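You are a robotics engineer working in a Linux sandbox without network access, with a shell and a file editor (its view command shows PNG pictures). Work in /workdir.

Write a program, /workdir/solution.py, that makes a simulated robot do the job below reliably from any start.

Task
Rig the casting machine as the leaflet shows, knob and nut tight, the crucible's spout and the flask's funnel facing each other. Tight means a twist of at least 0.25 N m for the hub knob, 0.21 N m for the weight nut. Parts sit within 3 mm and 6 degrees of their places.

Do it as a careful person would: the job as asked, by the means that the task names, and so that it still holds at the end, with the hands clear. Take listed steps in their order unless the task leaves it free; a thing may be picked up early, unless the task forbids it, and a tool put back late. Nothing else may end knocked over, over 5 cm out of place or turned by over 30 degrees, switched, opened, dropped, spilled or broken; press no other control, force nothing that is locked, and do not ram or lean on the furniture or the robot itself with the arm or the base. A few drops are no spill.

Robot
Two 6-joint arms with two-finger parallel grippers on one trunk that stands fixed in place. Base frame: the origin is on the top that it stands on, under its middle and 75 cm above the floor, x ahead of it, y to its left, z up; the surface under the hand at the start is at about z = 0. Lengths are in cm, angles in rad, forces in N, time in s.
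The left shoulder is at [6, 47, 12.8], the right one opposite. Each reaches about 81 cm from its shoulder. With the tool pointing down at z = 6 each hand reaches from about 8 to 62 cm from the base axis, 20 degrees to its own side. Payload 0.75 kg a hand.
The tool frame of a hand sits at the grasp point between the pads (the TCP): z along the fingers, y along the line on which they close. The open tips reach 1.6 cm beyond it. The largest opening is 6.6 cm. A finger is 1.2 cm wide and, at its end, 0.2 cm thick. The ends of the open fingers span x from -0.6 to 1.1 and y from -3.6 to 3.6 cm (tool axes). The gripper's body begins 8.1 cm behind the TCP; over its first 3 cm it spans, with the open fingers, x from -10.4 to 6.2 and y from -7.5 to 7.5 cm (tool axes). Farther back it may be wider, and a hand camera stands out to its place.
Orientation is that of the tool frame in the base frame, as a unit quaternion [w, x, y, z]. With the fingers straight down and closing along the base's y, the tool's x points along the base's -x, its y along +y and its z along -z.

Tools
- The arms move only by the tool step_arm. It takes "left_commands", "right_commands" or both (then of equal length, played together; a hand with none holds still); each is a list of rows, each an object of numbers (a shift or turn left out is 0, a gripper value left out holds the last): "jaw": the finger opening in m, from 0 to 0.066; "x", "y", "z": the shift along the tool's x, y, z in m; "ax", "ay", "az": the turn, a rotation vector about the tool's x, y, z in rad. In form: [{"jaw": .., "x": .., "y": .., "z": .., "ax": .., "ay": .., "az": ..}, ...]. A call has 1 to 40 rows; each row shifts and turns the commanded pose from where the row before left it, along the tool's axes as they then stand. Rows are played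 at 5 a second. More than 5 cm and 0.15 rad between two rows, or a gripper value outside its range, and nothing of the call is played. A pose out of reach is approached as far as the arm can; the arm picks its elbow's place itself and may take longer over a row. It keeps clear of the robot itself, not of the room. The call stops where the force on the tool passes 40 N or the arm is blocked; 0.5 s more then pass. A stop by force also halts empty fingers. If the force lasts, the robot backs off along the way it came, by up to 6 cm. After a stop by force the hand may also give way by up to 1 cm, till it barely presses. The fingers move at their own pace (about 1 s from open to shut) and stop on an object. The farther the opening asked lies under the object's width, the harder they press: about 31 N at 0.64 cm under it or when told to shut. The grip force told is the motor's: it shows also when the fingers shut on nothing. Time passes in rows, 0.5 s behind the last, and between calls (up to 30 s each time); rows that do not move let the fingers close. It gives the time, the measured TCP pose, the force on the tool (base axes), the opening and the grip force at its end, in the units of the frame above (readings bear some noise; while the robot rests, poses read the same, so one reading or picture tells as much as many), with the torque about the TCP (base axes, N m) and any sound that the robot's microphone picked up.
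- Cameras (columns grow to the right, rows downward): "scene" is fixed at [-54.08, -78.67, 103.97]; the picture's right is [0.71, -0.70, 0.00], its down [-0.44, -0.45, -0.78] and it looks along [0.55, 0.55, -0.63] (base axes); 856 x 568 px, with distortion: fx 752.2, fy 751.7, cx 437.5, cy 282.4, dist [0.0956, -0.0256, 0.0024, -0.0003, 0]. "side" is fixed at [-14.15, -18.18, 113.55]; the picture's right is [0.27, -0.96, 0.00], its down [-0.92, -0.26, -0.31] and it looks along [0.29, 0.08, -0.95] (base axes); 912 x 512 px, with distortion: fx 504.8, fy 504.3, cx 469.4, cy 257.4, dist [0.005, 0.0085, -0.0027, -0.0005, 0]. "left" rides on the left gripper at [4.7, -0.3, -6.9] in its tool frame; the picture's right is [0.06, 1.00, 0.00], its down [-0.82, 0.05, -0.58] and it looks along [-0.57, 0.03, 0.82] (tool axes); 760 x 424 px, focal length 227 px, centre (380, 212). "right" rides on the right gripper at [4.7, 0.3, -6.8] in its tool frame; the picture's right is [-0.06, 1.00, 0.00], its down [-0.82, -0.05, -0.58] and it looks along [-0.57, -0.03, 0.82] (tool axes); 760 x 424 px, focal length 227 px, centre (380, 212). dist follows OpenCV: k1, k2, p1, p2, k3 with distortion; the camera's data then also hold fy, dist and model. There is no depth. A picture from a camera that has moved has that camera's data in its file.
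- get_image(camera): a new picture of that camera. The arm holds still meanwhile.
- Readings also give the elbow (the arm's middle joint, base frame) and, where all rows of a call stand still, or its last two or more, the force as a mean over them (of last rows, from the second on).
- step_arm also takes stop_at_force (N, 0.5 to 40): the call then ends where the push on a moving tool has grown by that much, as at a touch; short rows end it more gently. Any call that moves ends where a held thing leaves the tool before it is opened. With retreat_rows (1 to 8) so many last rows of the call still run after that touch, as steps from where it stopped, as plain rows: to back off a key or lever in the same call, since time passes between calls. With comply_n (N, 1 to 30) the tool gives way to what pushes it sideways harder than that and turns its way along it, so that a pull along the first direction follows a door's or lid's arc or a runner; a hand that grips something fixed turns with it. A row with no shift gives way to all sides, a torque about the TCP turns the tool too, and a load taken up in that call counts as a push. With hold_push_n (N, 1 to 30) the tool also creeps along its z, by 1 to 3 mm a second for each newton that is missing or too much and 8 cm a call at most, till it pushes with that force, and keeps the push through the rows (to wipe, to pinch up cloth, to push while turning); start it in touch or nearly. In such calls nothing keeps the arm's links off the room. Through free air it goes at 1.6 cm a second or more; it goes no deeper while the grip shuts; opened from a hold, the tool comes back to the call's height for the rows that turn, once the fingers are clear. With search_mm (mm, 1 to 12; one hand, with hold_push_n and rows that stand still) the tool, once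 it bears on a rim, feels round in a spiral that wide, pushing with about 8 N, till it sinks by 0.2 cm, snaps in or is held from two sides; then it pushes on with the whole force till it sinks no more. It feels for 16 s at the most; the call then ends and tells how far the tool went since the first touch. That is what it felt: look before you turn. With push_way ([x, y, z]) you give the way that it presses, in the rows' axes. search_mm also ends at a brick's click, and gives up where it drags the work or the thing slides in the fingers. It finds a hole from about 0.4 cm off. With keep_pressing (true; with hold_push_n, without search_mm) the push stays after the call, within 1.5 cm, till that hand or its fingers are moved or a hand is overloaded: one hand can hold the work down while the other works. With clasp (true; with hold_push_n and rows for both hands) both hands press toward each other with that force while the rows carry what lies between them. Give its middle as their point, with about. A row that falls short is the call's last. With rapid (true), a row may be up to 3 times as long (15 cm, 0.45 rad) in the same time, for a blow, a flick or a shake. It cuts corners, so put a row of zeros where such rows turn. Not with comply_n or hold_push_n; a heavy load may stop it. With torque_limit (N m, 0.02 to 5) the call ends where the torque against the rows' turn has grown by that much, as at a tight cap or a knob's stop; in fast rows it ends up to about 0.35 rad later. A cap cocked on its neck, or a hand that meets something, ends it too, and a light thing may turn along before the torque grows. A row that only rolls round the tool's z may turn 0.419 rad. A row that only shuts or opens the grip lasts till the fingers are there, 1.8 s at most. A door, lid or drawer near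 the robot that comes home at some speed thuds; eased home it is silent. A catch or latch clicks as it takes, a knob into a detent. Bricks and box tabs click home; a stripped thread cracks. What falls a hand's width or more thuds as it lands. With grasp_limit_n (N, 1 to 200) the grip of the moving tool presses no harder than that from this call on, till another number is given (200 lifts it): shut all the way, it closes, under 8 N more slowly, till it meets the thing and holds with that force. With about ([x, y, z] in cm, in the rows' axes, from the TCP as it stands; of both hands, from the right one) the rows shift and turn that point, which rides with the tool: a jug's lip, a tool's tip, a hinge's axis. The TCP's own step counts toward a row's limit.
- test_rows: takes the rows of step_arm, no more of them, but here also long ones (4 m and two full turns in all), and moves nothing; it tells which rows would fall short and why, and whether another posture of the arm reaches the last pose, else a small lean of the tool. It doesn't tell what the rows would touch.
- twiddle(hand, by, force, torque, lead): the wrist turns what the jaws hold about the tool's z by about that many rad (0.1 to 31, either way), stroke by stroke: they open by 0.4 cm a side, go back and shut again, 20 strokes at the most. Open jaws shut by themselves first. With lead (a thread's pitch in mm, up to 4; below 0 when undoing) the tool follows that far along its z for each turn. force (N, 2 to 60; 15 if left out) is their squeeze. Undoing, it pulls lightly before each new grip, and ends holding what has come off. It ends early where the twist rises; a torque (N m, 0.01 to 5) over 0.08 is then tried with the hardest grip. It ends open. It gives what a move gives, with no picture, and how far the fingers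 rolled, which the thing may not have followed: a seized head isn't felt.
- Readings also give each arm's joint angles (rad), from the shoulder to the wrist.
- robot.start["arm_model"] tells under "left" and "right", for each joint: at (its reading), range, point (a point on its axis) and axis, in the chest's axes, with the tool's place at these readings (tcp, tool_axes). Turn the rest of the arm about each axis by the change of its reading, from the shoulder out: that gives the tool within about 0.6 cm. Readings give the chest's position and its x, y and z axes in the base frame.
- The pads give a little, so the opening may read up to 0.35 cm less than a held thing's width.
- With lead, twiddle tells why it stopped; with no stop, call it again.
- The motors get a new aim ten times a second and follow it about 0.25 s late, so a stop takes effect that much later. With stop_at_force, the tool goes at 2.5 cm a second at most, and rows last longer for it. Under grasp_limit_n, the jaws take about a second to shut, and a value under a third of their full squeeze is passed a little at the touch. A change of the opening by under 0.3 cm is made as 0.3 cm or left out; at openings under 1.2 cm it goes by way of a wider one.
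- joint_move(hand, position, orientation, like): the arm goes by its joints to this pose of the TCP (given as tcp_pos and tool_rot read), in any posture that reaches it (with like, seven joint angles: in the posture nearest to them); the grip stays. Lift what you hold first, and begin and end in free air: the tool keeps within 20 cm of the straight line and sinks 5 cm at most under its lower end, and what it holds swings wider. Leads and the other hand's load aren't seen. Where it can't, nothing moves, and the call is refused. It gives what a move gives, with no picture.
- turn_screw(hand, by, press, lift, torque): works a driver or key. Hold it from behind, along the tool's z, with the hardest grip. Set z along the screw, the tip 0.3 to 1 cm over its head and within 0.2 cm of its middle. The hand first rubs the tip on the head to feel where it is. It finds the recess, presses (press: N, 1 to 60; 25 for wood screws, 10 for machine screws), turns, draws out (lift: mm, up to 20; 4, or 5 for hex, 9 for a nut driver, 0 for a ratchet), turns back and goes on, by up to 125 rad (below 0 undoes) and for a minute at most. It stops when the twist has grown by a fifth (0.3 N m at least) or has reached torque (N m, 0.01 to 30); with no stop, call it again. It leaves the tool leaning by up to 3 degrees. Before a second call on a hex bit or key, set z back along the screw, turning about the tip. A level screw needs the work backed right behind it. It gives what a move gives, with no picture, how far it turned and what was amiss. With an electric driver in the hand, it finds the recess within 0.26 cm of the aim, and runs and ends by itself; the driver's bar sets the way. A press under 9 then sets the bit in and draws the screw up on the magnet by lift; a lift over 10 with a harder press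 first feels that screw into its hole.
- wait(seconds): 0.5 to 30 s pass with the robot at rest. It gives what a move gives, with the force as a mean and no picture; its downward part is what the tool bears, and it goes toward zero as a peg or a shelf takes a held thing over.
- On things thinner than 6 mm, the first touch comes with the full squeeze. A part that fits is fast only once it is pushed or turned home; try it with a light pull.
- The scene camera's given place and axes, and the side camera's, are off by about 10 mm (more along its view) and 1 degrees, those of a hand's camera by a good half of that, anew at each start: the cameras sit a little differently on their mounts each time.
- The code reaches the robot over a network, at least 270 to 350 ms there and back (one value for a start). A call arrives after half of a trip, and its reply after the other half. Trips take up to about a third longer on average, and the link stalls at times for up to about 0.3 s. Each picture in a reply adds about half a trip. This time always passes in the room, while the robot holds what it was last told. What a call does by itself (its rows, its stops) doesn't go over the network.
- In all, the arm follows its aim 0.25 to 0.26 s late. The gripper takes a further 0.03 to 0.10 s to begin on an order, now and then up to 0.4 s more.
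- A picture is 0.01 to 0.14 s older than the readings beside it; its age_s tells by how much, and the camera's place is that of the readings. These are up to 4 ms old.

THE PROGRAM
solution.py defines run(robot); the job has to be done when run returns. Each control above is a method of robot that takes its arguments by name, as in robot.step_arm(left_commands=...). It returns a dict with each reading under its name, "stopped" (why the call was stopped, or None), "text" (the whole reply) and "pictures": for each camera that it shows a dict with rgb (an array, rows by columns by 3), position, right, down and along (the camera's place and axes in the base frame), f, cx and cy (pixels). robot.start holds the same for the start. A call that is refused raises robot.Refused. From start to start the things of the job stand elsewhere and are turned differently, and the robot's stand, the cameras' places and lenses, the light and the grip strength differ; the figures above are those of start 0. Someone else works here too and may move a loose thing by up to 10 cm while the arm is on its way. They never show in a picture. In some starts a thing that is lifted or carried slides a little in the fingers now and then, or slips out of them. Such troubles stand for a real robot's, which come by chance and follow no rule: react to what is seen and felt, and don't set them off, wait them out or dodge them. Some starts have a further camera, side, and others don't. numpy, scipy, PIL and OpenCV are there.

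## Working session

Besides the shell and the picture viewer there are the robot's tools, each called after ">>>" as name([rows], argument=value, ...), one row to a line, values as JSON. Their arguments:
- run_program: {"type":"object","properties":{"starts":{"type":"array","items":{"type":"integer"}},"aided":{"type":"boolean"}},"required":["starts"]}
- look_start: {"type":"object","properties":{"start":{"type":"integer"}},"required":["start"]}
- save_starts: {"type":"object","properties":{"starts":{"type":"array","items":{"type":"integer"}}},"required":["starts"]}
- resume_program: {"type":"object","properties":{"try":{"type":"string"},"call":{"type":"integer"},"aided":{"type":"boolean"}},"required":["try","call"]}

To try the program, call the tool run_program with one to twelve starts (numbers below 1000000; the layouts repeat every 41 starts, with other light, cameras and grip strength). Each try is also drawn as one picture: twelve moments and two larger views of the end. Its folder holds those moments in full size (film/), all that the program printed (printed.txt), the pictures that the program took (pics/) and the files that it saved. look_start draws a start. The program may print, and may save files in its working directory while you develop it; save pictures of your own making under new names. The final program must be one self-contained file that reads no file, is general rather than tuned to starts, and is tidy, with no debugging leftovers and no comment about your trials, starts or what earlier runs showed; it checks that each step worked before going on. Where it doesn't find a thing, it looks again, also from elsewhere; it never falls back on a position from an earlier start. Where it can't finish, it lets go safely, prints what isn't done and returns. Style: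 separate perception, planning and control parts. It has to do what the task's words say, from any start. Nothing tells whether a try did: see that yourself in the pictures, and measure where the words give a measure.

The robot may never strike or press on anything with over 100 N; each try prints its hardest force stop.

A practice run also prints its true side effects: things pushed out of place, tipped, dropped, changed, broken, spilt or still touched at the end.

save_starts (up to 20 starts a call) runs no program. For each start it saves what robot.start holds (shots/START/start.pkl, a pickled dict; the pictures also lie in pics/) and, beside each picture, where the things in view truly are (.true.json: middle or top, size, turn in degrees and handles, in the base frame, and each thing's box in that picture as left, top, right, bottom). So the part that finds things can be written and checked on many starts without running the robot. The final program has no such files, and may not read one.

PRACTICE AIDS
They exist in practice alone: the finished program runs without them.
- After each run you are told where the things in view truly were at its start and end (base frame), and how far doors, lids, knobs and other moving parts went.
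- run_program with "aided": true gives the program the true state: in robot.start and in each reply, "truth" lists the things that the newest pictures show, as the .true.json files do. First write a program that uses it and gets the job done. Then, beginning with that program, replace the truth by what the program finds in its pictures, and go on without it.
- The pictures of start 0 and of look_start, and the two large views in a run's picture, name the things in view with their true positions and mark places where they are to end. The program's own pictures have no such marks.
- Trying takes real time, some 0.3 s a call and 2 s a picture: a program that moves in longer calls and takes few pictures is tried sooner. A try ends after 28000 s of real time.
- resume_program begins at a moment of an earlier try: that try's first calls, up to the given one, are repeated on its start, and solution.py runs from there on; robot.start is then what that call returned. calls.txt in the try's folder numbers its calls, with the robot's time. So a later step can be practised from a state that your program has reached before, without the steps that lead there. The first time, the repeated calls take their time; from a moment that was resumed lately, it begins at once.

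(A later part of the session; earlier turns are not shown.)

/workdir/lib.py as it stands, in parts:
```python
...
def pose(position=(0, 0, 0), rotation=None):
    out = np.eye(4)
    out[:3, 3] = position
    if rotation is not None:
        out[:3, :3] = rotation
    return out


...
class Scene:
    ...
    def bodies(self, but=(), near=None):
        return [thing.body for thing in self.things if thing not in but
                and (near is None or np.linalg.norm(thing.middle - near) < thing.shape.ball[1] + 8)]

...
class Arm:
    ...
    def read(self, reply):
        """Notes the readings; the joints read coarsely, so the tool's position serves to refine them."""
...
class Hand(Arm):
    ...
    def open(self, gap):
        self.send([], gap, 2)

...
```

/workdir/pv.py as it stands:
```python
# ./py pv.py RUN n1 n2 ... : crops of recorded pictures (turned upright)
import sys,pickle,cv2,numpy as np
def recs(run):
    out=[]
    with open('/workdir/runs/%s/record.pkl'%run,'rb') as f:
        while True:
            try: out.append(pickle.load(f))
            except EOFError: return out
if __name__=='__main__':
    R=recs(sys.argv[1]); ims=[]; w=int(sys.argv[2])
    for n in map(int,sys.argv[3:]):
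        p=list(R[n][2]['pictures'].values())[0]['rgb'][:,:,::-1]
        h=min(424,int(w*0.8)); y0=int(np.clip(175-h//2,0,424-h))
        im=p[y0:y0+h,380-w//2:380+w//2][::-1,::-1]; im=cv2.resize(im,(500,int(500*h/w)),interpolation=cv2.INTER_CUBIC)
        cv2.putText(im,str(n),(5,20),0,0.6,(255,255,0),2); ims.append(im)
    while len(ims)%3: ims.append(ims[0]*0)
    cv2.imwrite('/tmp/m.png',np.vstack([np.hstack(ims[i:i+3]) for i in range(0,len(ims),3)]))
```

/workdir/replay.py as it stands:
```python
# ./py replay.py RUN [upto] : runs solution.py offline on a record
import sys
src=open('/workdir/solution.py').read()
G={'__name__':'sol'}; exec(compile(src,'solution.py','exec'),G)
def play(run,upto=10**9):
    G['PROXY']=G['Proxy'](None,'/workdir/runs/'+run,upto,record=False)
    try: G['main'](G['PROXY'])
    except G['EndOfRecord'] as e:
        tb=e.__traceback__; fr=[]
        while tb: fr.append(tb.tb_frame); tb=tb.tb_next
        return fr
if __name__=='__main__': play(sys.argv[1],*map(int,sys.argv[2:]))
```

>>> run_program(starts=[27,31,32,33,34,35,36,37], aided=true)

```text
start 27: the program ran to its end; ended at 2154 s after 903 calls; force stops 0; side effects: none; picture: runs/034_start27/film.png
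truly, at the start (base frame, cm): casting arm middle [22.9, 0.6, 4.9], turned -89.0 degrees; thick washer middle [12.5, -2.5, 0.4], turned -122.0 degrees; counterweight middle [35.4, 46.3, 0.7], turned 169.0 degrees; counterweight middle [46.8, 6.9, 0.7], turned 37.0 degrees; counterweight middle [27.3, 27.5, 1.7], turned 63.0 degrees; stop rod middle [46.7, 33.3, 6.0], turned -87.0 degrees; flask cradle middle [31.0, -8.0, 1.4], turned -145.0 degrees; plaster flask middle [49.5, -9.1, 2.5], turned 63.0 degrees; crucible carriage middle [40.7, -31.4, 0.9], turned 92.0 degrees; crucible middle [6.3, -15.2, 1.9], turned -48.0 degrees; hub knob middle [33.5, 16.1, 1.1], turned 100.0 degrees; weight nut middle [55.7, 41.2, 0.8], turned 137.0 degrees; flask chock middle [34.5, -23.0, 1.2], turned -90.0 degrees; arm rest middle [22.9, 0.6, 0.6], turned -89.0 degrees; casting machine leaflet middle [61.9, 1.5, 13.3], turned -90.0 degrees; weight board middle [36.9, 29.2, 1.5], turned -87.0 degrees
truly, at the end (base frame, cm): casting arm middle [37.6, -0.3, 9.9], turned -89.0 degrees; thick washer middle [37.5, 1.5, 7.8], turned 144.0 degrees; counterweight middle [37.3, 13.0, 9.5], turned 134.0 degrees; counterweight middle [37.3, 13.0, 10.9], turned 101.0 degrees; counterweight middle [37.3, 13.0, 8.1], turned 25.0 degrees; stop rod middle [33.9, -3.8, 5.8], turned -52.0 degrees; flask cradle middle [37.9, -12.6, 8.7], turned 91.0 degrees; plaster flask middle [37.9, -12.7, 11.0], turned -89.0 degrees; crucible carriage middle [37.7, -5.6, 8.3], turned -89.0 degrees; crucible middle [37.7, -6.3, 10.1], turned -91.0 degrees; hub knob middle [37.5, 1.5, 9.3], turned 115.0 degrees; weight nut middle [37.3, 13.0, 12.4], turned -101.0 degrees; stepped stick middle [37.0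, -51.5, 8.0], turned -90.0 degrees; end knob middle [29.5, -51.5, 2.0], turned -90.0 degrees; stick board middle [33.5, -51.5, 1.0], turned -90.0 degrees; weight board middle [36.9, 29.2, 1.5], turned -87.0 degrees
Trouble: the right arm was held up (stopped in row 8 (right hand): the held thing left the tool; the commanded pose is now the measured one)
The machine is rigged.
calls 903 cpu 78 MB 272

start 31: the program ran to its end; ended at 2115 s after 883 calls; force stops 0; side effects: none; picture: runs/034_start31/film.png
truly, at the start (base frame, cm): casting arm middle [18.4, -15.5, 3.7], turned -179.0 degrees; thick washer middle [30.0, -6.4, 0.4], turned 55.0 degrees; counterweight middle [10.6, 16.8, 0.7], turned -155.0 degrees; counterweight middle [44.9, 12.7, 0.7], turned 9.0 degrees; counterweight middle [45.9, 23.5, 1.7], turned 78.0 degrees; stop rod middle [44.2, 32.9, 6.0], turned -83.0 degrees; flask cradle middle [44.3, -23.0, 1.4], turned -123.0 degrees; plaster flask middle [8.9, -25.7, 2.5], turned 36.0 degrees; crucible carriage middle [23.7, -30.6, 0.9], turned 6.0 degrees; crucible middle [43.2, -6.9, 1.9], turned -165.0 degrees; hub knob middle [35.9, 47.3, 1.1], turned 94.0 degrees; weight nut middle [15.1, 31.1, 0.8], turned 66.0 degrees; flask chock middle [34.5, -23.0, 1.2], turned -90.0 degrees; arm rest middle [23.0, 1.5, 0.6], turned -90.0 degrees; weight board middle [34.7, 28.2, 1.5], turned -83.0 degrees; casting machine leaflet middle [60.1, -1.7, 13.3], turned -90.0 degrees
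truly, at the end (base frame, cm): casting arm middle [37.5, -0.3, 9.9], turned -90.0 degrees; thick washer middle [37.5, 1.5, 7.8], turned 163.0 degrees; counterweight middle [37.5, 13.0, 10.9], turned -154.0 degrees; counterweight middle [37.4, 13.1, 8.1], turned -68.0 degrees; counterweight middle [37.5, 13.0, 9.5], turned 85.0 degrees; stop rod middle [33.9, -3.7, 5.8], turned -11.0 degrees; flask cradle middle [37.6, -12.6, 8.8], turned 91.0 degrees; plaster flask middle [37.6, -12.7, 11.0], turned -89.0 degrees; crucible carriage middle [37.5, -5.7, 8.3], turned -90.0 degrees; crucible middle [37.5, -6.4, 10.1], turned -90.0 degrees; hub knob middle [37.5, 1.5, 9.3], turned -90.0 degrees; weight nut middle [37.4, 13.0, 12.4], turned 150.0 degrees; stepped stick middle [37.0, -51.5, 8.0], turned -90.0 degrees; end knob middle [29.5, -51.5, 2.0], turned -90.0 degrees; stick board middle [33.5, -51.5, 1.0], turned -90.0 degrees; weight board middle [34.7, 28.2, 1.5], turned -83.0 degrees
The machine is rigged.
calls 883 cpu 62 MB 273

start 32: the program ran to its end; ended at 2099 s after 901 calls; force stops 0; side effects: none; picture: runs/034_start32/film.png
truly, at the start (base frame, cm): casting arm middle [28.2, 2.6, 4.5], turned -75.0 degrees; thick washer middle [47.1, 12.3, 0.4], turned 56.0 degrees; counterweight middle [58.2, 34.1, 0.7], turned -150.0 degrees; counterweight middle [9.8, 34.3, 0.7], turned -24.0 degrees; counterweight middle [47.0, 19.8, 0.7], turned -111.0 degrees; stop rod middle [45.1, 37.5, 6.0], turned -90.0 degrees; flask cradle middle [18.6, -30.2, 1.4], turned -28.0 degrees; plaster flask middle [20.5, -19.4, 2.5], turned 53.0 degrees; crucible carriage middle [50.4, -22.9, 0.9], turned 160.0 degrees; crucible middle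 [48.2, -32.6, 1.9], turned -92.0 degrees; hub knob middle [39.2, 21.1, 1.1], turned 1.0 degrees; weight nut middle [58.9, 41.8, 0.8], turned 117.0 degrees; flask chock middle [34.5, -18.0, 1.2], turned -90.0 degrees; arm rest middle [23.7, 1.9, 0.6], turned -89.0 degrees; casting machine leaflet middle [61.9, 6.5, 13.3], turned -90.0 degrees; weight board middle [35.1, 34.1, 1.5], turned -90.0 degrees
truly, at the end (base frame, cm): casting arm middle [37.5, 4.7, 9.9], turned -90.0 degrees; thick washer middle [37.5, 6.5, 7.8], turned -143.0 degrees; counterweight middle [37.7, 18.0, 9.5], turned 143.0 degrees; counterweight middle [37.6, 18.0, 10.9], turned -139.0 degrees; counterweight middle [37.6, 18.0, 8.1], turned -68.0 degrees; stop rod middle [33.9, 1.3, 5.8], turned -120.0 degrees; flask cradle middle [37.5, -7.6, 8.7], turned -90.0 degrees; plaster flask middle [37.5, -7.8, 11.0], turned -90.0 degrees; crucible carriage middle [37.5, -0.6, 8.3], turned 90.0 degrees; crucible middle [37.5, -1.3, 10.1], turned -90.0 degrees; hub knob middle [37.5, 6.5, 9.3], turned -94.0 degrees; weight nut middle [37.6, 18.0, 12.4], turned 130.0 degrees; stepped stick middle [37.0, -46.5, 8.0], turned -90.0 degrees; end knob middle [29.5, -46.5, 2.0], turned -90.0 degrees; stick board middle [33.5, -46.5, 1.0], turned -90.0 degrees; weight board middle [35.0, 34.0, 1.5], turned -90.0 degrees
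The machine is rigged.
calls 901 cpu 65 MB 260

start 33: the program ran to its end; ended at 7511 s after 2784 calls; force stops 0; side effects: none; picture: runs/034_start33/film.png
truly, at the start (base frame, cm): casting arm middle [23.0, -12.8, 4.9], turned -87.0 degrees; thick washer middle [12.4, 20.0, 0.4], turned 163.0 degrees; counterweight middle [31.6, 28.4, 1.7], turned -17.0 degrees; counterweight middle [28.0, 8.5, 0.7], turned -114.0 degrees; counterweight middle [38.0, 38.3, 0.7], turned 74.0 degrees; stop rod middle [45.5, 27.0, 6.0], turned -90.0 degrees; flask cradle middle [41.7, -32.4, 1.4], turned 175.0 degrees; plaster flask middle [44.0, -40.5, 2.5], turned -176.0 degrees; crucible carriage middle [22.0, -44.5, 0.9], turned -155.0 degrees; crucible middle [33.7, -19.0, 1.9], turned 148.0 degrees; hub knob middle [43.0, 3.2, 1.1], turned 86.0 degrees; weight nut middle [9.4, 10.2, 0.8], turned 86.0 degrees; flask chock middle [34.5, -28.0, 1.2], turned -90.0 degrees; thumb nut middle [21.7, 69.5, 2.0], turned -90.0 degrees; arm rest middle [24.9, -10.3, 0.6], turned -88.0 degrees; weight board middle [35.5, 23.5, 1.5], turned -90.0 degrees
truly, at the end (base frame, cm): casting arm middle [37.5, -5.3, 9.9], turned -90.0 degrees; thick washer middle [37.5, -3.5, 7.8], turned -98.0 degrees; counterweight middle [37.4, 8.0, 10.9], turned -83.0 degrees; counterweight middle [37.5, 8.0, 8.1], turned 69.0 degrees; counterweight middle [37.4, 8.0, 9.5], turned 174.0 degrees; stop rod middle [23.8, 9.3, 0.6], turned -95.0 degrees; flask cradle middle [37.6, -17.6, 8.7], turned 91.0 degrees; plaster flask middle [37.6, -17.7, 11.0], turned -89.0 degrees; crucible carriage middle [37.6, -10.6, 8.3], turned -90.0 degrees; crucible middle [37.6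, -11.3, 10.1], turned -90.0 degrees; hub knob middle [37.5, -3.5, 9.3], turned -21.0 degrees; weight nut middle [37.4, 8.0, 12.4], turned 100.0 degrees; stepped stick middle [37.0, -56.5, 8.0], turned -90.0 degrees; end knob middle [29.5, -56.5, 2.0], turned -90.0 degrees; stick board middle [33.5, -56.5, 1.0], turned -90.0 degrees; flask chock middle [34.5, -28.0, 1.2], turned -90.0 degrees
Trouble: the carriage does not go onto its place
Trouble: the carriage does not go onto its place
Trouble: the carriage does not go onto its place
Trouble: the right arm was held up (stopped in row 28 (right hand): the held thing left the tool; the commanded pose is now the measured one)
Trouble: the left arm was held up (stopped in row 40 (left hand): the held thing left the tool; the commanded pose is now the measured one)
Not mounted: stop rod
calls 2784 cpu 451 MB 329

start 34: the program ran to its end; ended at 1990 s after 866 calls; force stops 0; side effects: none; picture: runs/034_start34/film.png
truly, at the start (base frame, cm): casting arm middle [16.3, -1.6, 4.1], turned -85.0 degrees; thick washer middle [11.1, 28.5, 0.4], turned -101.0 degrees; counterweight middle [27.2, -6.4, 1.4], turned 72.0 degrees; counterweight middle [22.2, 25.8, 1.7], turned -105.0 degrees; counterweight middle [35.0, 10.8, 0.7], turned -21.0 degrees; stop rod middle [36.1, 34.4, 6.0], turned -88.0 degrees; flask cradle middle [16.4, -28.9, 1.4], turned 0.0 degrees; plaster flask middle [33.9, -40.0, 2.5], turned -117.0 degrees; crucible carriage middle [0.7, -30.6, 0.9], turned -50.0 degrees; crucible middle [36.4, -26.2, 1.9], turned -127.0 degrees; hub knob middle [50.2, 27.4, 1.1], turned 15.0 degrees; weight nut middle [23.5, 9.0, 0.9], turned -86.0 degrees; stepped stick middle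 [27.0, -51.5, 8.0], turned -90.0 degrees; flask chock middle [24.5, -23.0, 1.2], turned -90.0 degrees; weight board middle [26.3, 30.5, 1.5], turned -88.0 degrees; stick board middle [23.5, -51.5, 1.0], turned -90.0 degrees
truly, at the end (base frame, cm): casting arm middle [27.5, -0.3, 9.9], turned -90.0 degrees; thick washer middle [27.6, 1.5, 7.8], turned -8.0 degrees; counterweight middle [27.6, 13.0, 9.5], turned -83.0 degrees; counterweight middle [27.6, 12.9, 8.1], turned -23.0 degrees; counterweight middle [27.6, 12.9, 10.9], turned -31.0 degrees; stop rod middle [23.9, -3.7, 5.8], turned 31.0 degrees; flask cradle middle [27.5, -12.7, 8.8], turned 90.0 degrees; plaster flask middle [27.5, -12.8, 11.0], turned -90.0 degrees; crucible carriage middle [27.5, -5.7, 8.3], turned -89.0 degrees; crucible middle [27.5, -6.5, 10.1], turned -90.0 degrees; hub knob middle [27.5, 1.5, 9.3], turned -9.0 degrees; weight nut middle [27.6, 13.0, 12.4], turned -91.0 degrees; stepped stick middle [27.0, -51.5, 8.0], turned -90.0 degrees; end knob middle [19.5, -51.5, 2.0], turned -90.0 degrees; stick board middle [23.5, -51.5, 1.0], turned -90.0 degrees; weight board middle [26.2, 30.5, 1.5], turned -88.0 degrees
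The machine is rigged.
calls 866 cpu 71 MB 264

start 35: the program ran to its end; ended at 428 s after 132 calls; force stops 0; side effects: none; picture: runs/034_start35/film.png
truly, at the start (base frame, cm): casting arm middle [17.2, -3.3, 4.1], turned -85.0 degrees; thick washer middle [46.2, 5.6, 0.4], turned -14.0 degrees; counterweight middle [39.3, 9.7, 0.7], turned 40.0 degrees; counterweight middle [18.7, 33.7, 0.7], turned -157.0 degrees; counterweight middle [30.1, 18.3, 1.7], turned -10.0 degrees; stop rod middle [45.5, 27.0, 6.0], turned -90.0 degrees; flask cradle middle [35.6, -19.4, 1.4], turned 4.0 degrees; plaster flask middle [26.3, -35.8, 2.5], turned 79.0 degrees; crucible carriage middle [14.2, -24.6, 0.9], turned -176.0 degrees; crucible middle [44.4, -24.6, 1.9], turned -87.0 degrees; hub knob middle [6.8, 15.9, 1.1], turned 97.0 degrees; weight nut middle [48.1, 11.0, 0.8], turned 170.0 degrees; flask chock middle [34.5, -28.0, 1.2], turned -90.0 degrees; arm rest middle [22.6, -3.0, 0.6], turned -85.0 degrees; weight board middle [35.5, 23.5, 1.5], turned -90.0 degrees; casting machine leaflet middle [61.9, -3.5, 13.3], turned -90.0 degrees
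truly, at the end (base frame, cm): casting arm middle [17.2, -3.3, 4.1], turned -85.0 degrees; thick washer middle [46.2, 5.6, 0.4], turned -14.0 degrees; counterweight middle [39.3, 9.7, 0.7], turned 40.0 degrees; counterweight middle [18.7, 33.7, 0.7], turned -157.0 degrees; counterweight middle [30.1, 18.3, 1.7], turned -10.0 degrees; stop rod middle [45.5, 27.0, 6.0], turned -90.0 degrees; flask cradle middle [42.0, -38.7, 1.4], turned -1.0 degrees; plaster flask middle [26.3, -35.8, 2.5], turned 79.0 degrees; crucible carriage middle [14.2, -24.6, 0.9], turned -176.0 degrees; crucible middle [44.4, -24.6, 1.9], turned -87.0 degrees; hub knob middle [6.8, 15.9, 1.1], turned 97.0 degrees; weight nut middle [48.1, 11.0, 0.8], turned 170.0 degrees; stepped stick middle [37.0, -56.5, 8.0], turned -90.0 degrees; end knob middle [29.5, -56.5, 2.0], turned -90.0 degrees; stick board middle [33.5, -56.5, 1.0], turned -90.0 degrees; flask chock middle [34.5, -28.0, 1.2], turned -90.0 degrees
Trouble: the casting arm cannot be reached
Trouble: the casting arm cannot be reached
Trouble: the casting arm cannot be reached
Trouble: the casting arm cannot be reached
Trouble: the casting arm cannot be reached
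Trouble: the casting arm cannot be reached
Trouble: the casting arm cannot be reached
Trouble: the casting arm cannot be reached
Trouble: the casting arm cannot be reached
Trouble: the casting arm cannot be reached
Trouble: the casting arm cannot be reached
Not mounted: casting arm, washer, hub knob, weight, weight, weight, weight nut, carriage, cradle, flask, crucible, stop rod
calls 132 cpu 55 MB 267

start 36: the program ran to its end; ended at 2090 s after 882 calls; force stops 0; side effects: none; picture: runs/034_start36/film.png
truly, at the start (base frame, cm): casting arm middle [18.5, 9.5, 4.3], turned 55.0 degrees; thick washer middle [15.2, 28.7, 0.4], turned 58.0 degrees; counterweight middle [42.0, 18.3, 0.7], turned 130.0 degrees; counterweight middle [55.1, 35.4, 0.7], turned 61.0 degrees; counterweight middle [25.1, 39.9, 1.7], turned -131.0 degrees; stop rod middle [45.5, 37.0, 6.0], turned -90.0 degrees; flask cradle middle [13.1, -16.5, 1.4], turned 37.0 degrees; plaster flask middle [38.3, -8.8, 2.5], turned 14.0 degrees; crucible carriage middle [14.8, -26.6, 0.9], turned 27.0 degrees; crucible middle [37.6, -29.3, 1.9], turned -35.0 degrees; hub knob middle [43.8, 49.0, 1.1], turned -46.0 degrees; weight nut middle [38.5, 28.2, 1.8], turned -149.0 degrees; flask chock middle [34.5, -18.0, 1.2], turned -90.0 degrees; arm rest middle [26.6, 11.0, 0.6], turned -99.0 degrees; weight board middle [35.5, 33.5, 1.5], turned -90.0 degrees; casting machine leaflet middle [61.0, 2.8, 13.3], turned -93.0 degrees
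truly, at the end (base frame, cm): casting arm middle [37.5, 4.7, 9.9], turned -90.0 degrees; thick washer middle [37.5, 6.5, 7.8], turned -23.0 degrees; counterweight middle [37.6, 18.0, 10.9], turned -52.0 degrees; counterweight middle [37.6, 18.0, 9.5], turned -112.0 degrees; counterweight middle [37.6, 18.0, 8.1], turned 127.0 degrees; stop rod middle [33.9, 1.3, 5.8], turned -43.0 degrees; flask cradle middle [37.5, -7.7, 8.8], turned 90.0 degrees; plaster flask middle [37.5, -7.8, 11.0], turned -90.0 degrees; crucible carriage middle [37.6, -0.7, 8.3], turned -90.0 degrees; crucible middle [37.6, -1.4, 10.1], turned -90.0 degrees; hub knob middle [37.5, 6.5, 9.3], turned -44.0 degrees; weight nut middle [37.6, 18.0, 12.4], turned 123.0 degrees; stepped stick middle [37.0, -46.5, 8.0], turned -90.0 degrees; end knob middle [29.5, -46.5, 2.0], turned -90.0 degrees; stick board middle [33.5, -46.5, 1.0], turned -90.0 degrees; weight board middle [35.5, 33.5, 1.5], turned -90.0 degrees
Trouble: the left arm was held up (stopped in row 7 (left hand): the held thing left the tool; the commanded pose is now the measured one)
The machine is rigged.
calls 882 cpu 68 MB 275

start 37: the program ran to its end; ended at 2353 s after 971 calls; force stops 0; side effects: none; picture: runs/034_start37/film.png
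truly, at the start (base frame, cm): casting arm middle [21.6, -1.1, 3.7], turned 96.0 degrees; thick washer middle [28.3, 33.4, 0.4], turned -152.0 degrees; counterweight middle [31.3, 6.7, 0.7], turned 165.0 degrees; counterweight middle [55.6, 20.8, 0.7], turned 112.0 degrees; counterweight middle [40.7, -10.3, 0.7], turned 122.0 degrees; stop rod middle [40.5, 27.0, 6.0], turned -90.0 degrees; flask cradle middle [32.5, -15.4, 1.4], turned -134.0 degrees; plaster flask middle [44.9, 1.2, 2.5], turned 85.0 degrees; crucible carriage middle [6.5, -31.1, 0.9], turned -82.0 degrees; crucible middle [16.0, -25.1, 1.9], turned -83.0 degrees; hub knob middle [6.2, 27.4, 1.1], turned -177.0 degrees; weight nut middle [4.7, 9.1, 0.8], turned 59.0 degrees; weight board middle [30.5, 23.5, 1.5], turned -90.0 degrees; casting machine leaflet middle [56.7, -5.7, 13.3], turned -89.0 degrees; flask chock middle [29.5, -28.0, 1.2], turned -90.0 degrees; arm rest middle [17.0, -4.2, 0.6], turned -85.0 degrees
truly, at the end (base frame, cm): casting arm middle [32.5, -5.3, 9.9], turned -90.0 degrees; thick washer middle [32.5, -3.5, 7.8], turned 95.0 degrees; counterweight middle [32.6, 8.0, 8.1], turned -97.0 degrees; counterweight middle [32.5, 8.0, 9.5], turned -173.0 degrees; counterweight middle [32.5, 8.0, 10.9], turned -116.0 degrees; stop rod middle [40.5, 27.0, 6.0], turned -90.0 degrees; flask cradle middle [40.0, -35.9, 1.4], turned -180.0 degrees; plaster flask middle [44.9, 1.2, 2.5], turned 85.0 degrees; crucible carriage middle [6.5, -31.1, 0.9], turned -82.0 degrees; crucible middle [18.2, -26.0, 1.9], turned 0.0 degrees; hub knob middle [32.5, -3.5, 9.3], turned -116.0 degrees; weight nut middle [32.6, 8.0, 12.4], turned -112.0 degrees; stepped stick middle [32.0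, -56.5, 8.0], turned -90.0 degrees; end knob middle [24.5, -56.5, 2.0], turned -90.0 degrees; stick board middle [28.5, -56.5, 1.0], turned -90.0 degrees; flask chock middle [29.5, -28.0, 1.2], turned -90.0 degrees
Not mounted: carriage, cradle, flask, crucible, stop rod
calls 971 cpu 121 MB 311
```

```bash
cd /workdir; echo == 35; grep "=====\|rescue\|missing\|loose casting" runs/034_start35/log.txt | head -12 | cut -c1-200; echo == 37;  grep "===== carr\|rescue\|TROUB" runs/034_start37/log.txt | cut -c1-170; echo == 33; grep "===== carr\|===== stop\|TROUB\|search\|lost" runs/034_start33/log.txt | cut -c1-190 | head -32
```

```text
== 35
[36] missing []
[36]   rescue cradle 5.6 4.0 cradle
[36] ===== casting arm : cradle cost 4.0 (1, 0, 0) None [ 42.5 -38.5   0. ] [ 35.95 -19.13  -0.03] tilt 0.00
[53] ===== casting arm : casting arm cost 1000.8 (1, 0, 0) 0.0 None [18.39 -1.22  0.58] tilt 0.35
[55]   loose casting arm sup 0.85 cov 0.96 n 518 [-0.4  0.   0.7  0.1 -0.1  0.1]
[57]   loose casting arm sup 0.87 cov 0.90 n 315 [ 0.3  0.1 -0.2  0.   0.1 -0.1]
[59]   loose casting arm sup 0.84 cov 0.80 n 373 [ 0.4 -0.2  0.9 -0.2 -0.4  0.1]
[60] ===== casting arm : casting arm cost 1000.9 (1, 0, 0) 0.0 None [18.42 -1.22  0.72] tilt 0.36
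[62]   loose casting arm sup 0.91 cov 0.99 n 237 [-0.5  0.  -0.6  0.3  1.  -0. ]
[64]   loose casting arm sup 0.88 cov 0.89 n 232 [ 0.5  0.4  1.1 -0.2 -1.4 -0.1]
[66]   loose casting arm sup 0.90 cov 0.82 n 125 [-0.5 -0.9 -0.8  0.   0.4  0. ]
[67] ===== casting arm : casting arm cost 1000.9 (1, 0, 0) 0.0 None [18.36 -1.27  0.7 ] tilt 0.36
== 37
[65]   rescue weight 24.0 5.4 weight
[82]   rescue cradle 52.9 4.0 cradle
[97]   rescue cradle 13.6 4.1 cradle
[758] ===== carriage : crucible cost 16.3 (1, 0, 0) None [ 17.5 -26.    0. ] [ 15.99 -24.36  -0.14] tilt 0.00
[776] ===== carriage : crucible cost 17.8 (1, 0, 0) None [ 17.5 -26.    0. ] [ 17.5  -25.96  -0.15] tilt 0.00
[794] ===== carriage : crucible cost 17.8 (1, 0, 0) None [ 17.5 -26.    0. ] [ 17.62 -25.85  -0.53] tilt 0.01
[811] ===== carriage : crucible cost 17.8 (1, 0, 0) None [ 17.5 -26.    0. ] [ 17.5  -25.93  -0.16] tilt 0.00
[829] ===== carriage : crucible cost 17.8 (1, 0, 0) None [ 17.5 -26.    0. ] [ 17.52 -25.84  -0.45] tilt 0.00
[846] ===== carriage : crucible cost 17.8 (1, 0, 0) None [ 17.5 -26.    0. ] [ 17.55 -25.93  -0.31] tilt 0.00
[864] ===== carriage : crucible cost 17.8 (1, 0, 0) None [ 17.5 -26.    0. ] [ 17.54 -25.94  -0.46] tilt 0.00
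[881] ===== carriage : crucible cost 17.8 (1, 0, 0) None [ 17.5 -26.    0. ] [ 17.54 -25.97  -0.19] tilt 0.00
[898] ===== carriage : crucible cost 17.8 (1, 0, 0) None [ 17.5 -26.    0. ] [ 17.53 -25.88  -0.26] tilt 0.00
[916] ===== carriage : crucible cost 17.8 (1, 0, 0) None [ 17.5 -26.    0. ] [ 17.49 -25.91  -0.56] tilt 0.00
[934] ===== carriage : crucible cost 17.8 (1, 0, 0) None [ 17.5 -26.    0. ] [ 17.58 -25.89  -0.64] tilt 0.00
[952] ===== carriage : crucible cost 17.8 (1, 0, 0) None [ 17.5 -26.    0. ] [ 17.52 -25.88  -0.33] tilt 0.00
== 33
[644] ===== carriage : carriage cost 7.0 (1, 2, 18) 0.0 None [ 21.93 -44.95  -0.21] tilt 0.00
[841] TROUBLE the carriage does not go onto its place ['gap 6.60/0 F [-0.   0.  -1.4] Tz -0.01 j5 0.12', 'gap 4.74/33 F [ 0.3  0.2 -3. ] Tz -0.02 j5 -2.19']
[853] ===== carriage : carriage cost 2.7 (1, 0, 0) 0.0 None [ 20.04 -30.91  -0.16] tilt 0.00
[1025] TROUBLE the carriage does not go onto its place ['gap 6.60/0 F [-0.   0.  -1.4] Tz -0.01 j5 0.12', 'gap 4.74/33 F [ 0.3  0.4 -2.8] Tz 0.01 j5 2.33']
[1036] ===== carriage : carriage cost 1.0 (1, 0, 12) 0.0 None [ 22.44 -30.81  -0.11] tilt 0.00
[1232] TROUBLE the carriage does not go onto its place ['gap 6.60/0 F [-0.   0.  -1.4] Tz -0.01 j5 0.12', 'gap 4.74/33 F [ 0.3 -0.  -3.1] Tz 0.03 j5 -0.77']
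[1235] TROUBLE the right arm was held up (stopped in row 28 (right hand): the held thing left the tool; the commanded pose is now the measured one) ['gap 6.60/0 F [-0.   0.  -1.4] Tz -0.01 j
[1239] lost carriage
[1251] search carriage [ 22.54 -30.6    6.  ] [(array([ 22.43, -30.78,  -0.09]), '0.02', ('truth', [22.4, -30.4, 0.9], 89.0, 0))]
[1251] ===== carriage : carriage cost 1.8 (1, 0, 6) 0.0 None [ 22.43 -30.78  -0.09] tilt 0.02
[1487] ===== stop rod : stop rod cost 2.9 (0, 4, 2) 3.4033920413889427 None [46.04 26.45  0.99] tilt 0.00
[1497] TROUBLE the left arm was held up (stopped in row 40 (left hand): the held thing left the tool; the commanded pose is now the measured one) ['gap 0.00/26 F [-0.8  2.7 -1.1] Tz 0.04 j5 
[1501] lost stop rod
[1507] search stop rod [31.51  3.61  6.  ] []
[1507] search stop rod [31.51  3.61  6.  ] []
[1514] search stop rod [29.12  5.45  0.84] []
[1514] search stop rod [29.12  5.45  0.84] []
[1520] search stop rod [35. 12.  6.] []
[1520] search stop rod [35. 12.  6.] []
[1527] search stop rod [ 35. -12.   6.] []
[1535] search stop rod [ 35. -12.   6.] [(array([26.44, -3.29,  0.37]), '1.54', ('truth', [27.5, 1.9, 0.6], 151.0, 88))]
[1540] ===== stop rod : stop rod cost 26.9 (0, np.int64(50), 16) None [29.2  9.   0.7] [26.44 -3.29  0.37] tilt 1.54
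[1558] lost stop rod
[1564] search stop rod [20.08  8.85  6.  ] []
[1564] search stop rod [20.08  8.85  6.  ] []
[1571] search stop rod [20.05  8.78  0.83] []
[1571] search stop rod [20.05  8.78  0.83] []
[1578] search stop rod [16. 12.  6.] []
[1578] search stop rod [16. 12.  6.] []
[1584] search stop rod [35. 12.  6.] []
[1584] search stop rod [35. 12.  6.] []
[1591] search stop rod [ 16. -12.   6.] []
```

```bash
cd /workdir && awk -F'[][]' '$2>=644 && $2<=720' runs/034_start33/log.txt | grep -v "steer\|route" | cut -c1-200 | head -30; grep "placed" runs/034_start33/log.txt | cut -c1-120 | head -12
```

```text
[644]   machine 0.81 [(238, 0.75), (326, 0.7)] [ 0.4  0.2 -0.3  0.2  0.  -0. ] [ 0.   0.1 -0.1  0.1 -0.   0. ]
[644]   mounted weight nut cov 0.98 [('0.75', 156, array([-0.4,  0.4,  0.8, -1. ,  2. , -0. ])), ('0.75', 156, array([-0.4,  0.3,  0.7, -1.5,  1.9,  0.1])), ('0.75', 156, array([-0.4,  0.6,  1.1, -0.7
[644] placed weight nut [-0.4  0.4  0.8 -1.   2.   0. ] ('truth', [37.5, 8.0, 12.4], 100.0, 0)
[644] ===== carriage : carriage cost 7.0 (1, 2, 18) 0.0 None [ 21.93 -44.95  -0.21] tilt 0.00
[647]   loose carriage sup 0.70 cov 0.97 n 391 [-0.1  0.2  0.4 -0.1 -0.   0.2]
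[649]   loose carriage sup 0.64 cov 0.97 n 459 [ 0.3  0.6  0.5 -0.3 -1.  -0. ]
[650] at grasp [-1.6 -0.6 -0.  -0.  -0.  -0.1] gap 5.98/0 F [0.2 0.5 0.6] Tz -0.05 j5 -0.21
[651] closed gap 4.74/33 F [0.1 0.5 6.1] Tz -0.01 j5 -0.20
[653]   held sup 0.63 n 483 [ 0.1  0.1 -0.4 -0.1 -0.6  0.1] moved 0.62 n 483 [ 0.1  0.1 -0.4 -0.2 -0.7  0.1]
[656]   held sup 0.43 n 484 [-0.  -0.3  1.2  0.6  0.6  0.3] moved 0.58 n 484 [-0.5 -0.1  3.1 -0.   0.9  0.1]
[656]   machine 0.76 [(210, 0.34), (219, 0.22)] [-0.8  0.2 -0.3 -0.  -0.2  0.2] [ 0.   0.  -0.  -0.   0.1  0.1]
[658]   held sup 0.53 n 486 [-0.3  0.   1.2 -0.5  0.3  0. ] moved 0.58 n 484 [-0.5  0.1  1.9 -0.6  0.5 -0.2]
[658]   machine 0.78 [(200, 0.74), (186, 0.73)] [-0.1 -0.2 -0.1 -0.1  0.1 -0. ] [ 0.   0.  -0.  -0.   0.1  0. ]
[658] hover [ 1.5 -0.1 -2.8  0.5  0.3  0.4] gap 4.74/33 F [-0.2 -0.8 -1.1] Tz 0.04 j5 -2.18
[687] touched [ 0.2  0.6  0.5 -1.4 -0.3 -0.1] gap 4.74/33 F [0.2 0.6 1.7] Tz 0.01 j5 -2.17
[693]   held sup 0.58 n 484 [-0.1  0.   0.6  0.1  0.1 -0.1] moved 0.59 n 484 [-0.2  0.1  0.7 -0.   0.1 -0.2]
[693]   machine 0.79 [(203, 0.77), (184, 0.68)] [-0.1  0.1  0.1 -0.   0.  -0. ] [ 0.   0.  -0.  -0.   0.1  0. ]
[693] entered [ 0.5  1.2  0.1 -1.2 -0.5 -0.2] gap 4.74/33 F [-0.6 -1.   4.8] Tz 0.01 j5 -2.17
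[695]   held sup 0.58 n 484 [-0.   0.   0.2 -0.1 -0.  -0.1] moved 0.58 n 484 [-0.1  0.1  0.2 -0.2 -0.  -0.1]
[695]   machine 0.79 [(211, 0.79), (205, 0.71)] [ 0.1 -0.  -0.1  0.   0.  -0. ] [ 0.   0.  -0.  -0.   0.1  0. ]
[697]   held sup 0.59 n 484 [-0.   0.   0.  -0.  -0.1  0. ] moved 0.59 n 484 [-0.  0.  0. -0. -0. -0.]
[697]   machine 0.80 [(203, 0.81), (190, 0.76)] [ 0.1  0.  -0.1  0.  -0.  -0. ] [ 0.   0.  -0.  -0.   0.1  0. ]
[697] hover [ 0.9  1.  -4.4 -0.  -0.2  0.2] gap 4.74/33 F [-0.4 -0.8 -1.4] Tz 0.00 j5 -2.19
[699]   held sup 0.58 n 484 [-0.   0.   0.   0.1 -0.   0. ] moved 0.58 n 484 [-0.  0.  0.  0.  0.  0.]
[699]   machine 0.79 [(207, 0.8), (187, 0.71)] [-0.1  0.   0.2  0.   0.  -0. ] [ 0.   0.  -0.  -0.   0.1  0. ]
[699] hover [ 0.1 -0.8 -1.5 -0.5  0.1 -0.1] gap 4.74/33 F [-0.2  0.1 -1. ] Tz -0.01 j5 -2.19
[143] placed casting arm [ 0.1 -0.1  0.3  0.5  0.1  0.7] ('truth', [37.6, -5.5, 10.0], -90.0, 4)
[201] placed washer [ 0.1 -0.9 -1.2  1.4  1.5  0. ] ('truth', [37.5, -3.6, 8.0], -98.0, 3)
[319] placed hub knob [-0.2  0.   0.5 -0.3  0.3  0. ] ('truth', [37.5, -3.5, 9.3], -21.0, 0)
[388] placed weight [ 0.6  0.1  0.7 -3.5 -1.9 -0. ] ('truth', [37.5, 8.0, 8.1], 69.0, 0)
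[444] placed weight [-1.2  0.1  2.3  0.5  0.4 -0. ] ('truth', [37.4, 8.0, 9.5], 174.0, 0)
[512] placed weight [ 0.6  0.   1.4 -2.5 -1.8 -0. ] ('truth', [37.4, 8.0, 10.9], -83.0, 0)
[644] placed weight nut [-0.4  0.4  0.8 -1.   2.   0. ] ('truth', [37.5, 8.0, 12.4], 100.0, 0)
[1313] placed carriage [ 0.6  0.7 -0.2 -0.4 -1.4  0.2] ('truth', [37.6, -10.6, 8.3], -89.0, 0)
[1359] placed cradle [-0.4  0.3  0.3 -0.9 -0.2  0.1] ('truth', [37.6, -17.6, 8.8], 91.0, 0)
[1423] placed flask [-0.1 -1.1 -1.  -2.4  0.2  1.3] ('truth', [37.6, -17.6, 11.0], -89.0, 2)
[1487] placed crucible [ 0.5  0.9  0.3 -0.3  0.2 -0.2] ('truth', [37.6, -11.3, 10.1], -90.0, 0)
[1537] placed flask [-0.4  0.1  0.5 -0.4 -0.2  0.5] ('truth', [37.6, -17.7, 11.0], -89.0, 3)
```

```bash
cd /workdir && sed -n 120,206p src/c_models.py
```

```text
def rod_shape():
    s = Shape()
    s.lathe([(0.7, 7.7), (0.7, 9.82), (0.55, 10)], rims=(0, 1), limbs=(0,))
    s.lathe([(0.4, 0.1), (0.4, 7.7)], rims=(0,), limbs=(0,))
    s.lathe([(0.3, 0), (0.4, 0.1)])
    return s


def finger_edges(gap):
    """The fingers' sharp outline, in the tool's frame."""
    s = Shape()
    for way in (-1, 1):
        front, back, outer, heel, shin = ([x, way * (gap / 2 + y), z] for x, y, z in (
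            (0.865, 0, 1.6), (-0.105, 0, 1.6), (0.865, 0.13, 1.6), (-2.66, 0.72, -5.4), (1.78, 2.225, -3.0)))
        s.line(front, back)
        s.line(back, heel)
        s.line(outer, shin)
    return s


@functools.lru_cache(maxsize=8)
def finger_solids(gap):
    """The fingers, a little enlarged, as far as they block the hand camera's view."""
    blade = [(0.95, -0.06, 1.68), (-0.19, -0.06, 1.68), (0.95, 0.2, 1.68), (-0.19, 0.2, 1.68),
             (-2.76, 0.62, -5.4), (2.3, 0.5, -5.4), (2.4, 3.4, -5.4), (-2.76, 3.4, -5.4)]
    root = [(x, y, z) for y in (0.55, 3.4) for x, z in ((0.4, -3), (1.9, -3.2), (2.5, -3.8), (2.8, -4.6), (2.8, -9),
                                                        (-2.8, -9), (-2.8, -5.5))]
    s = Shape()
    for way in (-1, 1):
        for corners in (blade, root):
            s.solid((np.array(corners) + [0, gap / 2, 0]) * [1, way, 1])
    return s


def finger_sweep(width, gap):
    """The room that the fingers take as they open from width to gap."""
    s = Shape()
    for way in (-1, 1):
        s.solid(np.array([(x, way * y, z) for back, front, thick, z in ((-0.15, 0.92, 0.2, 1.6), (-1.85, 1.9, 2.3, -3))
                          for x in (back, front) for y in (width / 2, gap / 2 + thick)]))
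        s.block((-3.3, way * (width / 2), -8), (2.7, way * (gap / 2 + 2.5), -3))
    return s


def hand_shape():
    """The gripper behind its fingers: rail, camera, the bracket opposite to it, and wrist."""
    s = Shape()
    s.block((-3, -7.5, -11), (2.8, 7.5, -7.9))
    s.block((2, -1.3, -10), (6.5, 1.3, -6.8))
    s.solid(np.array([(x, y, z) for x, z in ((-2, -7.9), (-10.6, -9.8), (-10.6, -16), (-2, -16)) for y in (-3, 3)]))
    s.block((-3.5, -3.5, -24), (3.5, 3.5, -11))
    return s


HAND, SPOUT = hand_shape(), with_spout(Shape())
SEEN, BARE, WOOD, RED, GREEN, BLUE, YELLOW, GREY, PALE, DARK = 1 << np.arange(10, dtype=np.uint16)


class Kind:
    """A sort of thing.

    colour is the flag that most of it shows, patch the length and width that it covers at the height
    level when it stands on the table, period the turn about its z after which it looks the same, and
    steepest the tilt up to which it is sought.
    """

    def __init__(self, name, shape, colour, patch, level, period=2 * np.pi, steepest=4.0, count=1):
        self.name, self.shape, self.colour, self.patch, self.level = name, shape, colour, patch, level
        self.period, self.steepest, self.count = period, steepest, count
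        self.core = shape.hulls[0].mean(axis=0)


BASE = Kind("base", base_shape(), GREEN, (13, 13), 0.6)
BAR = Kind("casting arm", bar_shape(), GREY, (30, 3.5), 1.5, steepest=0)
WASHER = Kind("washer", washer_shape(), PALE, (2.6, 2.6), 1.2, period=0, steepest=1.6)
KNOB = Kind("hub knob", knob_shape(), DARK, (3.6, 3.6), 2.0, period=0)
WEIGHT = Kind("weight", weight_shape(), RED, (4, 4), 1.4, period=0, steepest=1.6, count=3)
NUT = Kind("weight nut", nut_shape(), YELLOW, (2.6, 2.6), 1.6, period=0)
CARRIAGE = Kind("carriage", carriage_shape(), BLUE, (4.6, 4.6), 1.2, period=np.pi)
CRADLE = Kind("cradle", cradle_shape(), DARK, (4.8, 4.8), 1.4, period=np.pi)
FLASK = Kind("flask", flask_shape(), GREY, (5, 5), 2.8, period=np.pi, steepest=1.6)
CRUCIBLE = Kind("crucible", crucible_shape(), GREY, (4.2, 4.2), 3.0)
ROD = Kind("stop rod", rod_shape(), YELLOW, (1.4, 1.4), 9.8, period=0, steepest=1.6)
PARTS = BAR, WEIGHT, CARRIAGE, ROD, NUT, CRUCIBLE, CRADLE, KNOB, FLASK, WASHER
```

```bash
cd /workdir && sed -n 78,119p src/c_models.py; grep -n "def evidence" -A4 src/*.py; cat > /tmp/c.py <<'E'
import sys
exec(open('/workdir/replay.py').read().split("if __name__")[0])
np=G['np']; G['D']=lambda *a:None
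old=G['fit_loose']
def spy(scene,thing,shot,reach):
    r=old(scene,thing,shot,reach)
    if thing.kind.name in('carriage','cradle'):
        others=scene.bodies(but=[thing],near=thing.middle)
        fs=[G['fit_edges']([shot],thing.shape,thing.pose@G['pose'](rotation=G['turn'](a*G['Z'])),[.1,.1,.1,.01,.01,.1],others,(4,2)) for a in (0,np.pi/2)]
        print(G['PROXY'].n,thing.kind.name,'yaw %.0f'%np.degrees(G['heading'](thing.pose[:3,0])),G['TRUTH'](thing)[2:3],[('%.2f'%f.support,f.count,round(G['evidence'](f))) for f in fs])
    return r
G['fit_loose']=spy
play(sys.argv[1],int(sys.argv[2]))
E
(./py /tmp/c.py 034_start33 1260 > /tmp/o1 &  ./py /tmp/c.py 034_start32 720 > /tmp/o2; wait); cat /tmp/o1 /tmp/o2
```

```text
def carriage_shape():
    s, holes = Shape(), [pose([x, 0, 0]) for x in (-PIN_SPREAD, PIN_SPREAD)]
    bottom, top = s.block((-2.4, -2.4, 0), (2.4, 2.4, 0.9), [s.bore(0.35, 0, 0.9, hole) for hole in holes])
    s.box_edges(bottom, top)
    for hole in holes:
        s.circle(0.35, 0.9, hole)
    s.lathe([(2.22, 0.9), (2.22, 1.77), (2.19, 1.8)], rims=(1,), limbs=(0,), hollows=[s.bore(1.8, 0.9, 1.8)])
    s.circle(1.8, 1.8)
    return s


def cradle_shape():
    s, holes = Shape(), [pose([x, 0, 0]) for x in (-PIN_SPREAD, PIN_SPREAD)]
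    s.block((-2.4, -2.6, 0), (2.4, 2.6, 0.9), [s.bore(0.355, 0, 0.9, hole) for hole in holes])
    for hole in holes:
        s.circle(0.355, 0.9, hole)
    section = np.array([(-2.6, 0), (-2.6, 2.7), (-0.82, 0.9), (0.82, 0.9), (2.6, 2.7), (2.6, 0)])
    for way in (-1, 1):
        s.solid(np.array([(x, way * y, z) for x in (-2.4, 2.4) for y, z in ((0.82, 0.9), (2.6, 0.9), (2.6, 2.7))]))
    s.box_edges(np.c_[np.full(6, -2.4), section], np.c_[np.full(6, 2.4), section])
    return s


def flask_shape():
    s = Shape()
    s.lathe([(2.49, -FLASK_END), (2.49, FLASK_END)], pose(rotation=ALONG_X), rims=(0, 1), limbs=(0,))
    return s


def with_spout(s):
    s.lathe([(0.69, 2.3), (0.69, 3.82)], pose([0, 0, 2.82], ALONG_X), rims=(1,), limbs=(0,))
    return s


def crucible_shape():
    s = Shape()
    well = [s.turned([(1.28, 0.68), (2.04, 3.71)], outer=True)]
    s.lathe([(1.57, 0), (1.9, 2.5)], rims=(0,), limbs=(0,), hollows=well)
    s.lathe([(1.9, 2.5), (2.43, 3.67), (2.35, 3.7)], rims=(1,), hollows=well)
    s.circle(2.03, 3.7)
    s.circle(1.28, 0.68)
    return with_spout(s)
src/d_view.py:186:def evidence(fit):
src/d_view.py-187-    """How many more of a fit's outline points lie on an edge than would by chance."""
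src/d_view.py-188-    return (fit.support - 0.35) * fit.count
src/d_view.py-189-
src/d_view.py-190-
647 carriage yaw 115 (-155.0,) [('0.70', 391, 136), ('0.76', 391, 160)]
649 carriage yaw 115 (-155.0,) [('0.65', 461, 139), ('0.72', 460, 170)]
Trouble: the carriage does not go onto its place
855 carriage yaw 29 (120.0,) [('0.74', 407, 159), ('0.77', 411, 174)]
857 carriage yaw 29 (120.0,) [('0.71', 490, 178), ('0.74', 498, 197)]
Trouble: the carriage does not go onto its place
1038 carriage yaw 0 (91.0,) [('0.65', 405, 122), ('0.68', 409, 135)]
1040 carriage yaw 0 (91.0,) [('0.64', 488, 140), ('0.67', 497, 161)]
Trouble: the carriage does not go onto its place
Trouble: the right arm was held up (stopped in row 28 (right hand): the held thing left the tool; the commanded pose is now the measured one)
1247 carriage yaw 89 (89.0,) [('0.74', 478, 187), ('0.69', 474, 164)]
1249 carriage yaw 89 (89.0,) [('0.68', 468, 155), ('0.64', 461, 132)]
1251 carriage yaw 88 (89.0,) [('0.72', 465, 171), ('0.66', 479, 148)]
1253 carriage yaw 89 (89.0,) [('0.71', 412, 149), ('0.68', 409, 134)]
1255 carriage yaw 89 (89.0,) [('0.67', 497, 159), ('0.64', 487, 140)]
633 carriage yaw 160 (160.0,) [('0.76', 363, 151), ('0.72', 363, 135)]
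635 carriage yaw 160 (160.0,) [('0.82', 457, 214), ('0.77', 456, 190)]
694 cradle yaw 152 (-28.0,) [('0.72', 288, 106), ('0.11', 283, -69)]
696 cradle yaw 152 (-28.0,) [('0.74', 380, 147), ('0.09', 372, -96)]
```

```bash
cd /workdir && awk -F'[][]' '$2>=1535' runs/034_start33/log.txt | grep "=====\|loose\|search.*array\|lost\|TROUB\|closed" | cut -c1-170 | head -24; ./py pv.py 034_start33 500 1503 1505 1507 1560 1562 1564
```

```text
[1535]   loose stop rod sup 0.46 cov 1.00 n 198 [ 0.6 -2.  -8.5  4.8 -1.5  0.9]
[1535] search stop rod [ 35. -12.   6.] [(array([26.44, -3.29,  0.37]), '1.54', ('truth', [27.5, 1.9, 0.6], 151.0, 88))]
[1540] ===== stop rod : stop rod cost 26.9 (0, np.int64(50), 16) None [29.2  9.   0.7] [26.44 -3.29  0.37] tilt 1.54
[1543]   loose stop rod sup 0.53 cov 1.00 n 141 [-2.   0.4 -0.9  0.4  0.1 -1.8]
[1545]   loose stop rod sup 0.68 cov 1.00 n 173 [ 0.2 -0.2  0.2  0.   0.   0.1]
[1547] closed gap 1.26/33 F [-0.4  0.6  1.3] Tz 0.00 j5 -0.69
[1558] lost stop rod
[1871]   loose stop rod sup 0.39 cov 1.00 n 142 [-0.9  0.1 -9.8 -0.1 -6.   0.1]
[1874]   loose stop rod sup 0.37 cov 0.98 n 134 [-0.   0.8  1.  -0.1  0.3 -0.6]
[1876]   loose stop rod sup 0.27 cov 1.00 n 201 [-0.   1.2  3.1  0.1  2.1 -0.8]
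[2262]   loose stop rod sup 0.63 cov 1.00 n 161 [ 1.  -7.3  0.7 -1.7 -1.4 -4.8]
[2264]   loose stop rod sup 0.71 cov 1.00 n 131 [ 0.7 -0.9 -7.5  0.3  4.4  0.2]
[2266]   loose stop rod sup 0.67 cov 1.00 n 205 [-1.6  1.3  0.5  0.5  1.   0.5]
[2266] search stop rod [ 2. 22.  3.] [(array([29.23,  8.74,  0.31]), '1.52', ('truth', [23.9, 9.2, 0.6], -101.0, 88))]
[2266] ===== stop rod : stop rod cost 21.4 (0, np.int64(49), 12) None [10.8  9.   0.7] [29.23  8.74  0.31] tilt 1.52
[2268]   loose stop rod sup 0.73 cov 1.00 n 155 [ -2.3   0.4 -12.7   0.    8.    0.1]
[2270]   loose stop rod sup 0.87 cov 1.00 n 163 [ 2.3 -0.5 12.5  0.1 -8.1 -0.4]
[2272] closed gap 1.26/33 F [0.4 0.1 2.5] Tz -0.03 j5 -1.95
[2284] lost stop rod
[2304]   loose stop rod sup 0.32 cov 1.00 n 215 [-1.5 -1.1 -4.  -0.2 -2.6  0.6]
[2307]   loose stop rod sup 0.44 cov 1.00 n 125 [-0.  -0.3  2.3  0.1  1.7  0. ]
[2309]   loose stop rod sup 0.55 cov 1.00 n 130 [-0.1  0.  -0.7 -0.  -0.2 -0. ]
[2438]   loose stop rod sup 0.43 cov 1.00 n 161 [ 0.3 -0.8 -2.3 -0.1 -1.9  0.3]
[2440]   loose stop rod sup 0.54 cov 1.00 n 110 [-0.2 -3.5 -1.1 -0.6 -0.3  1.8]
```

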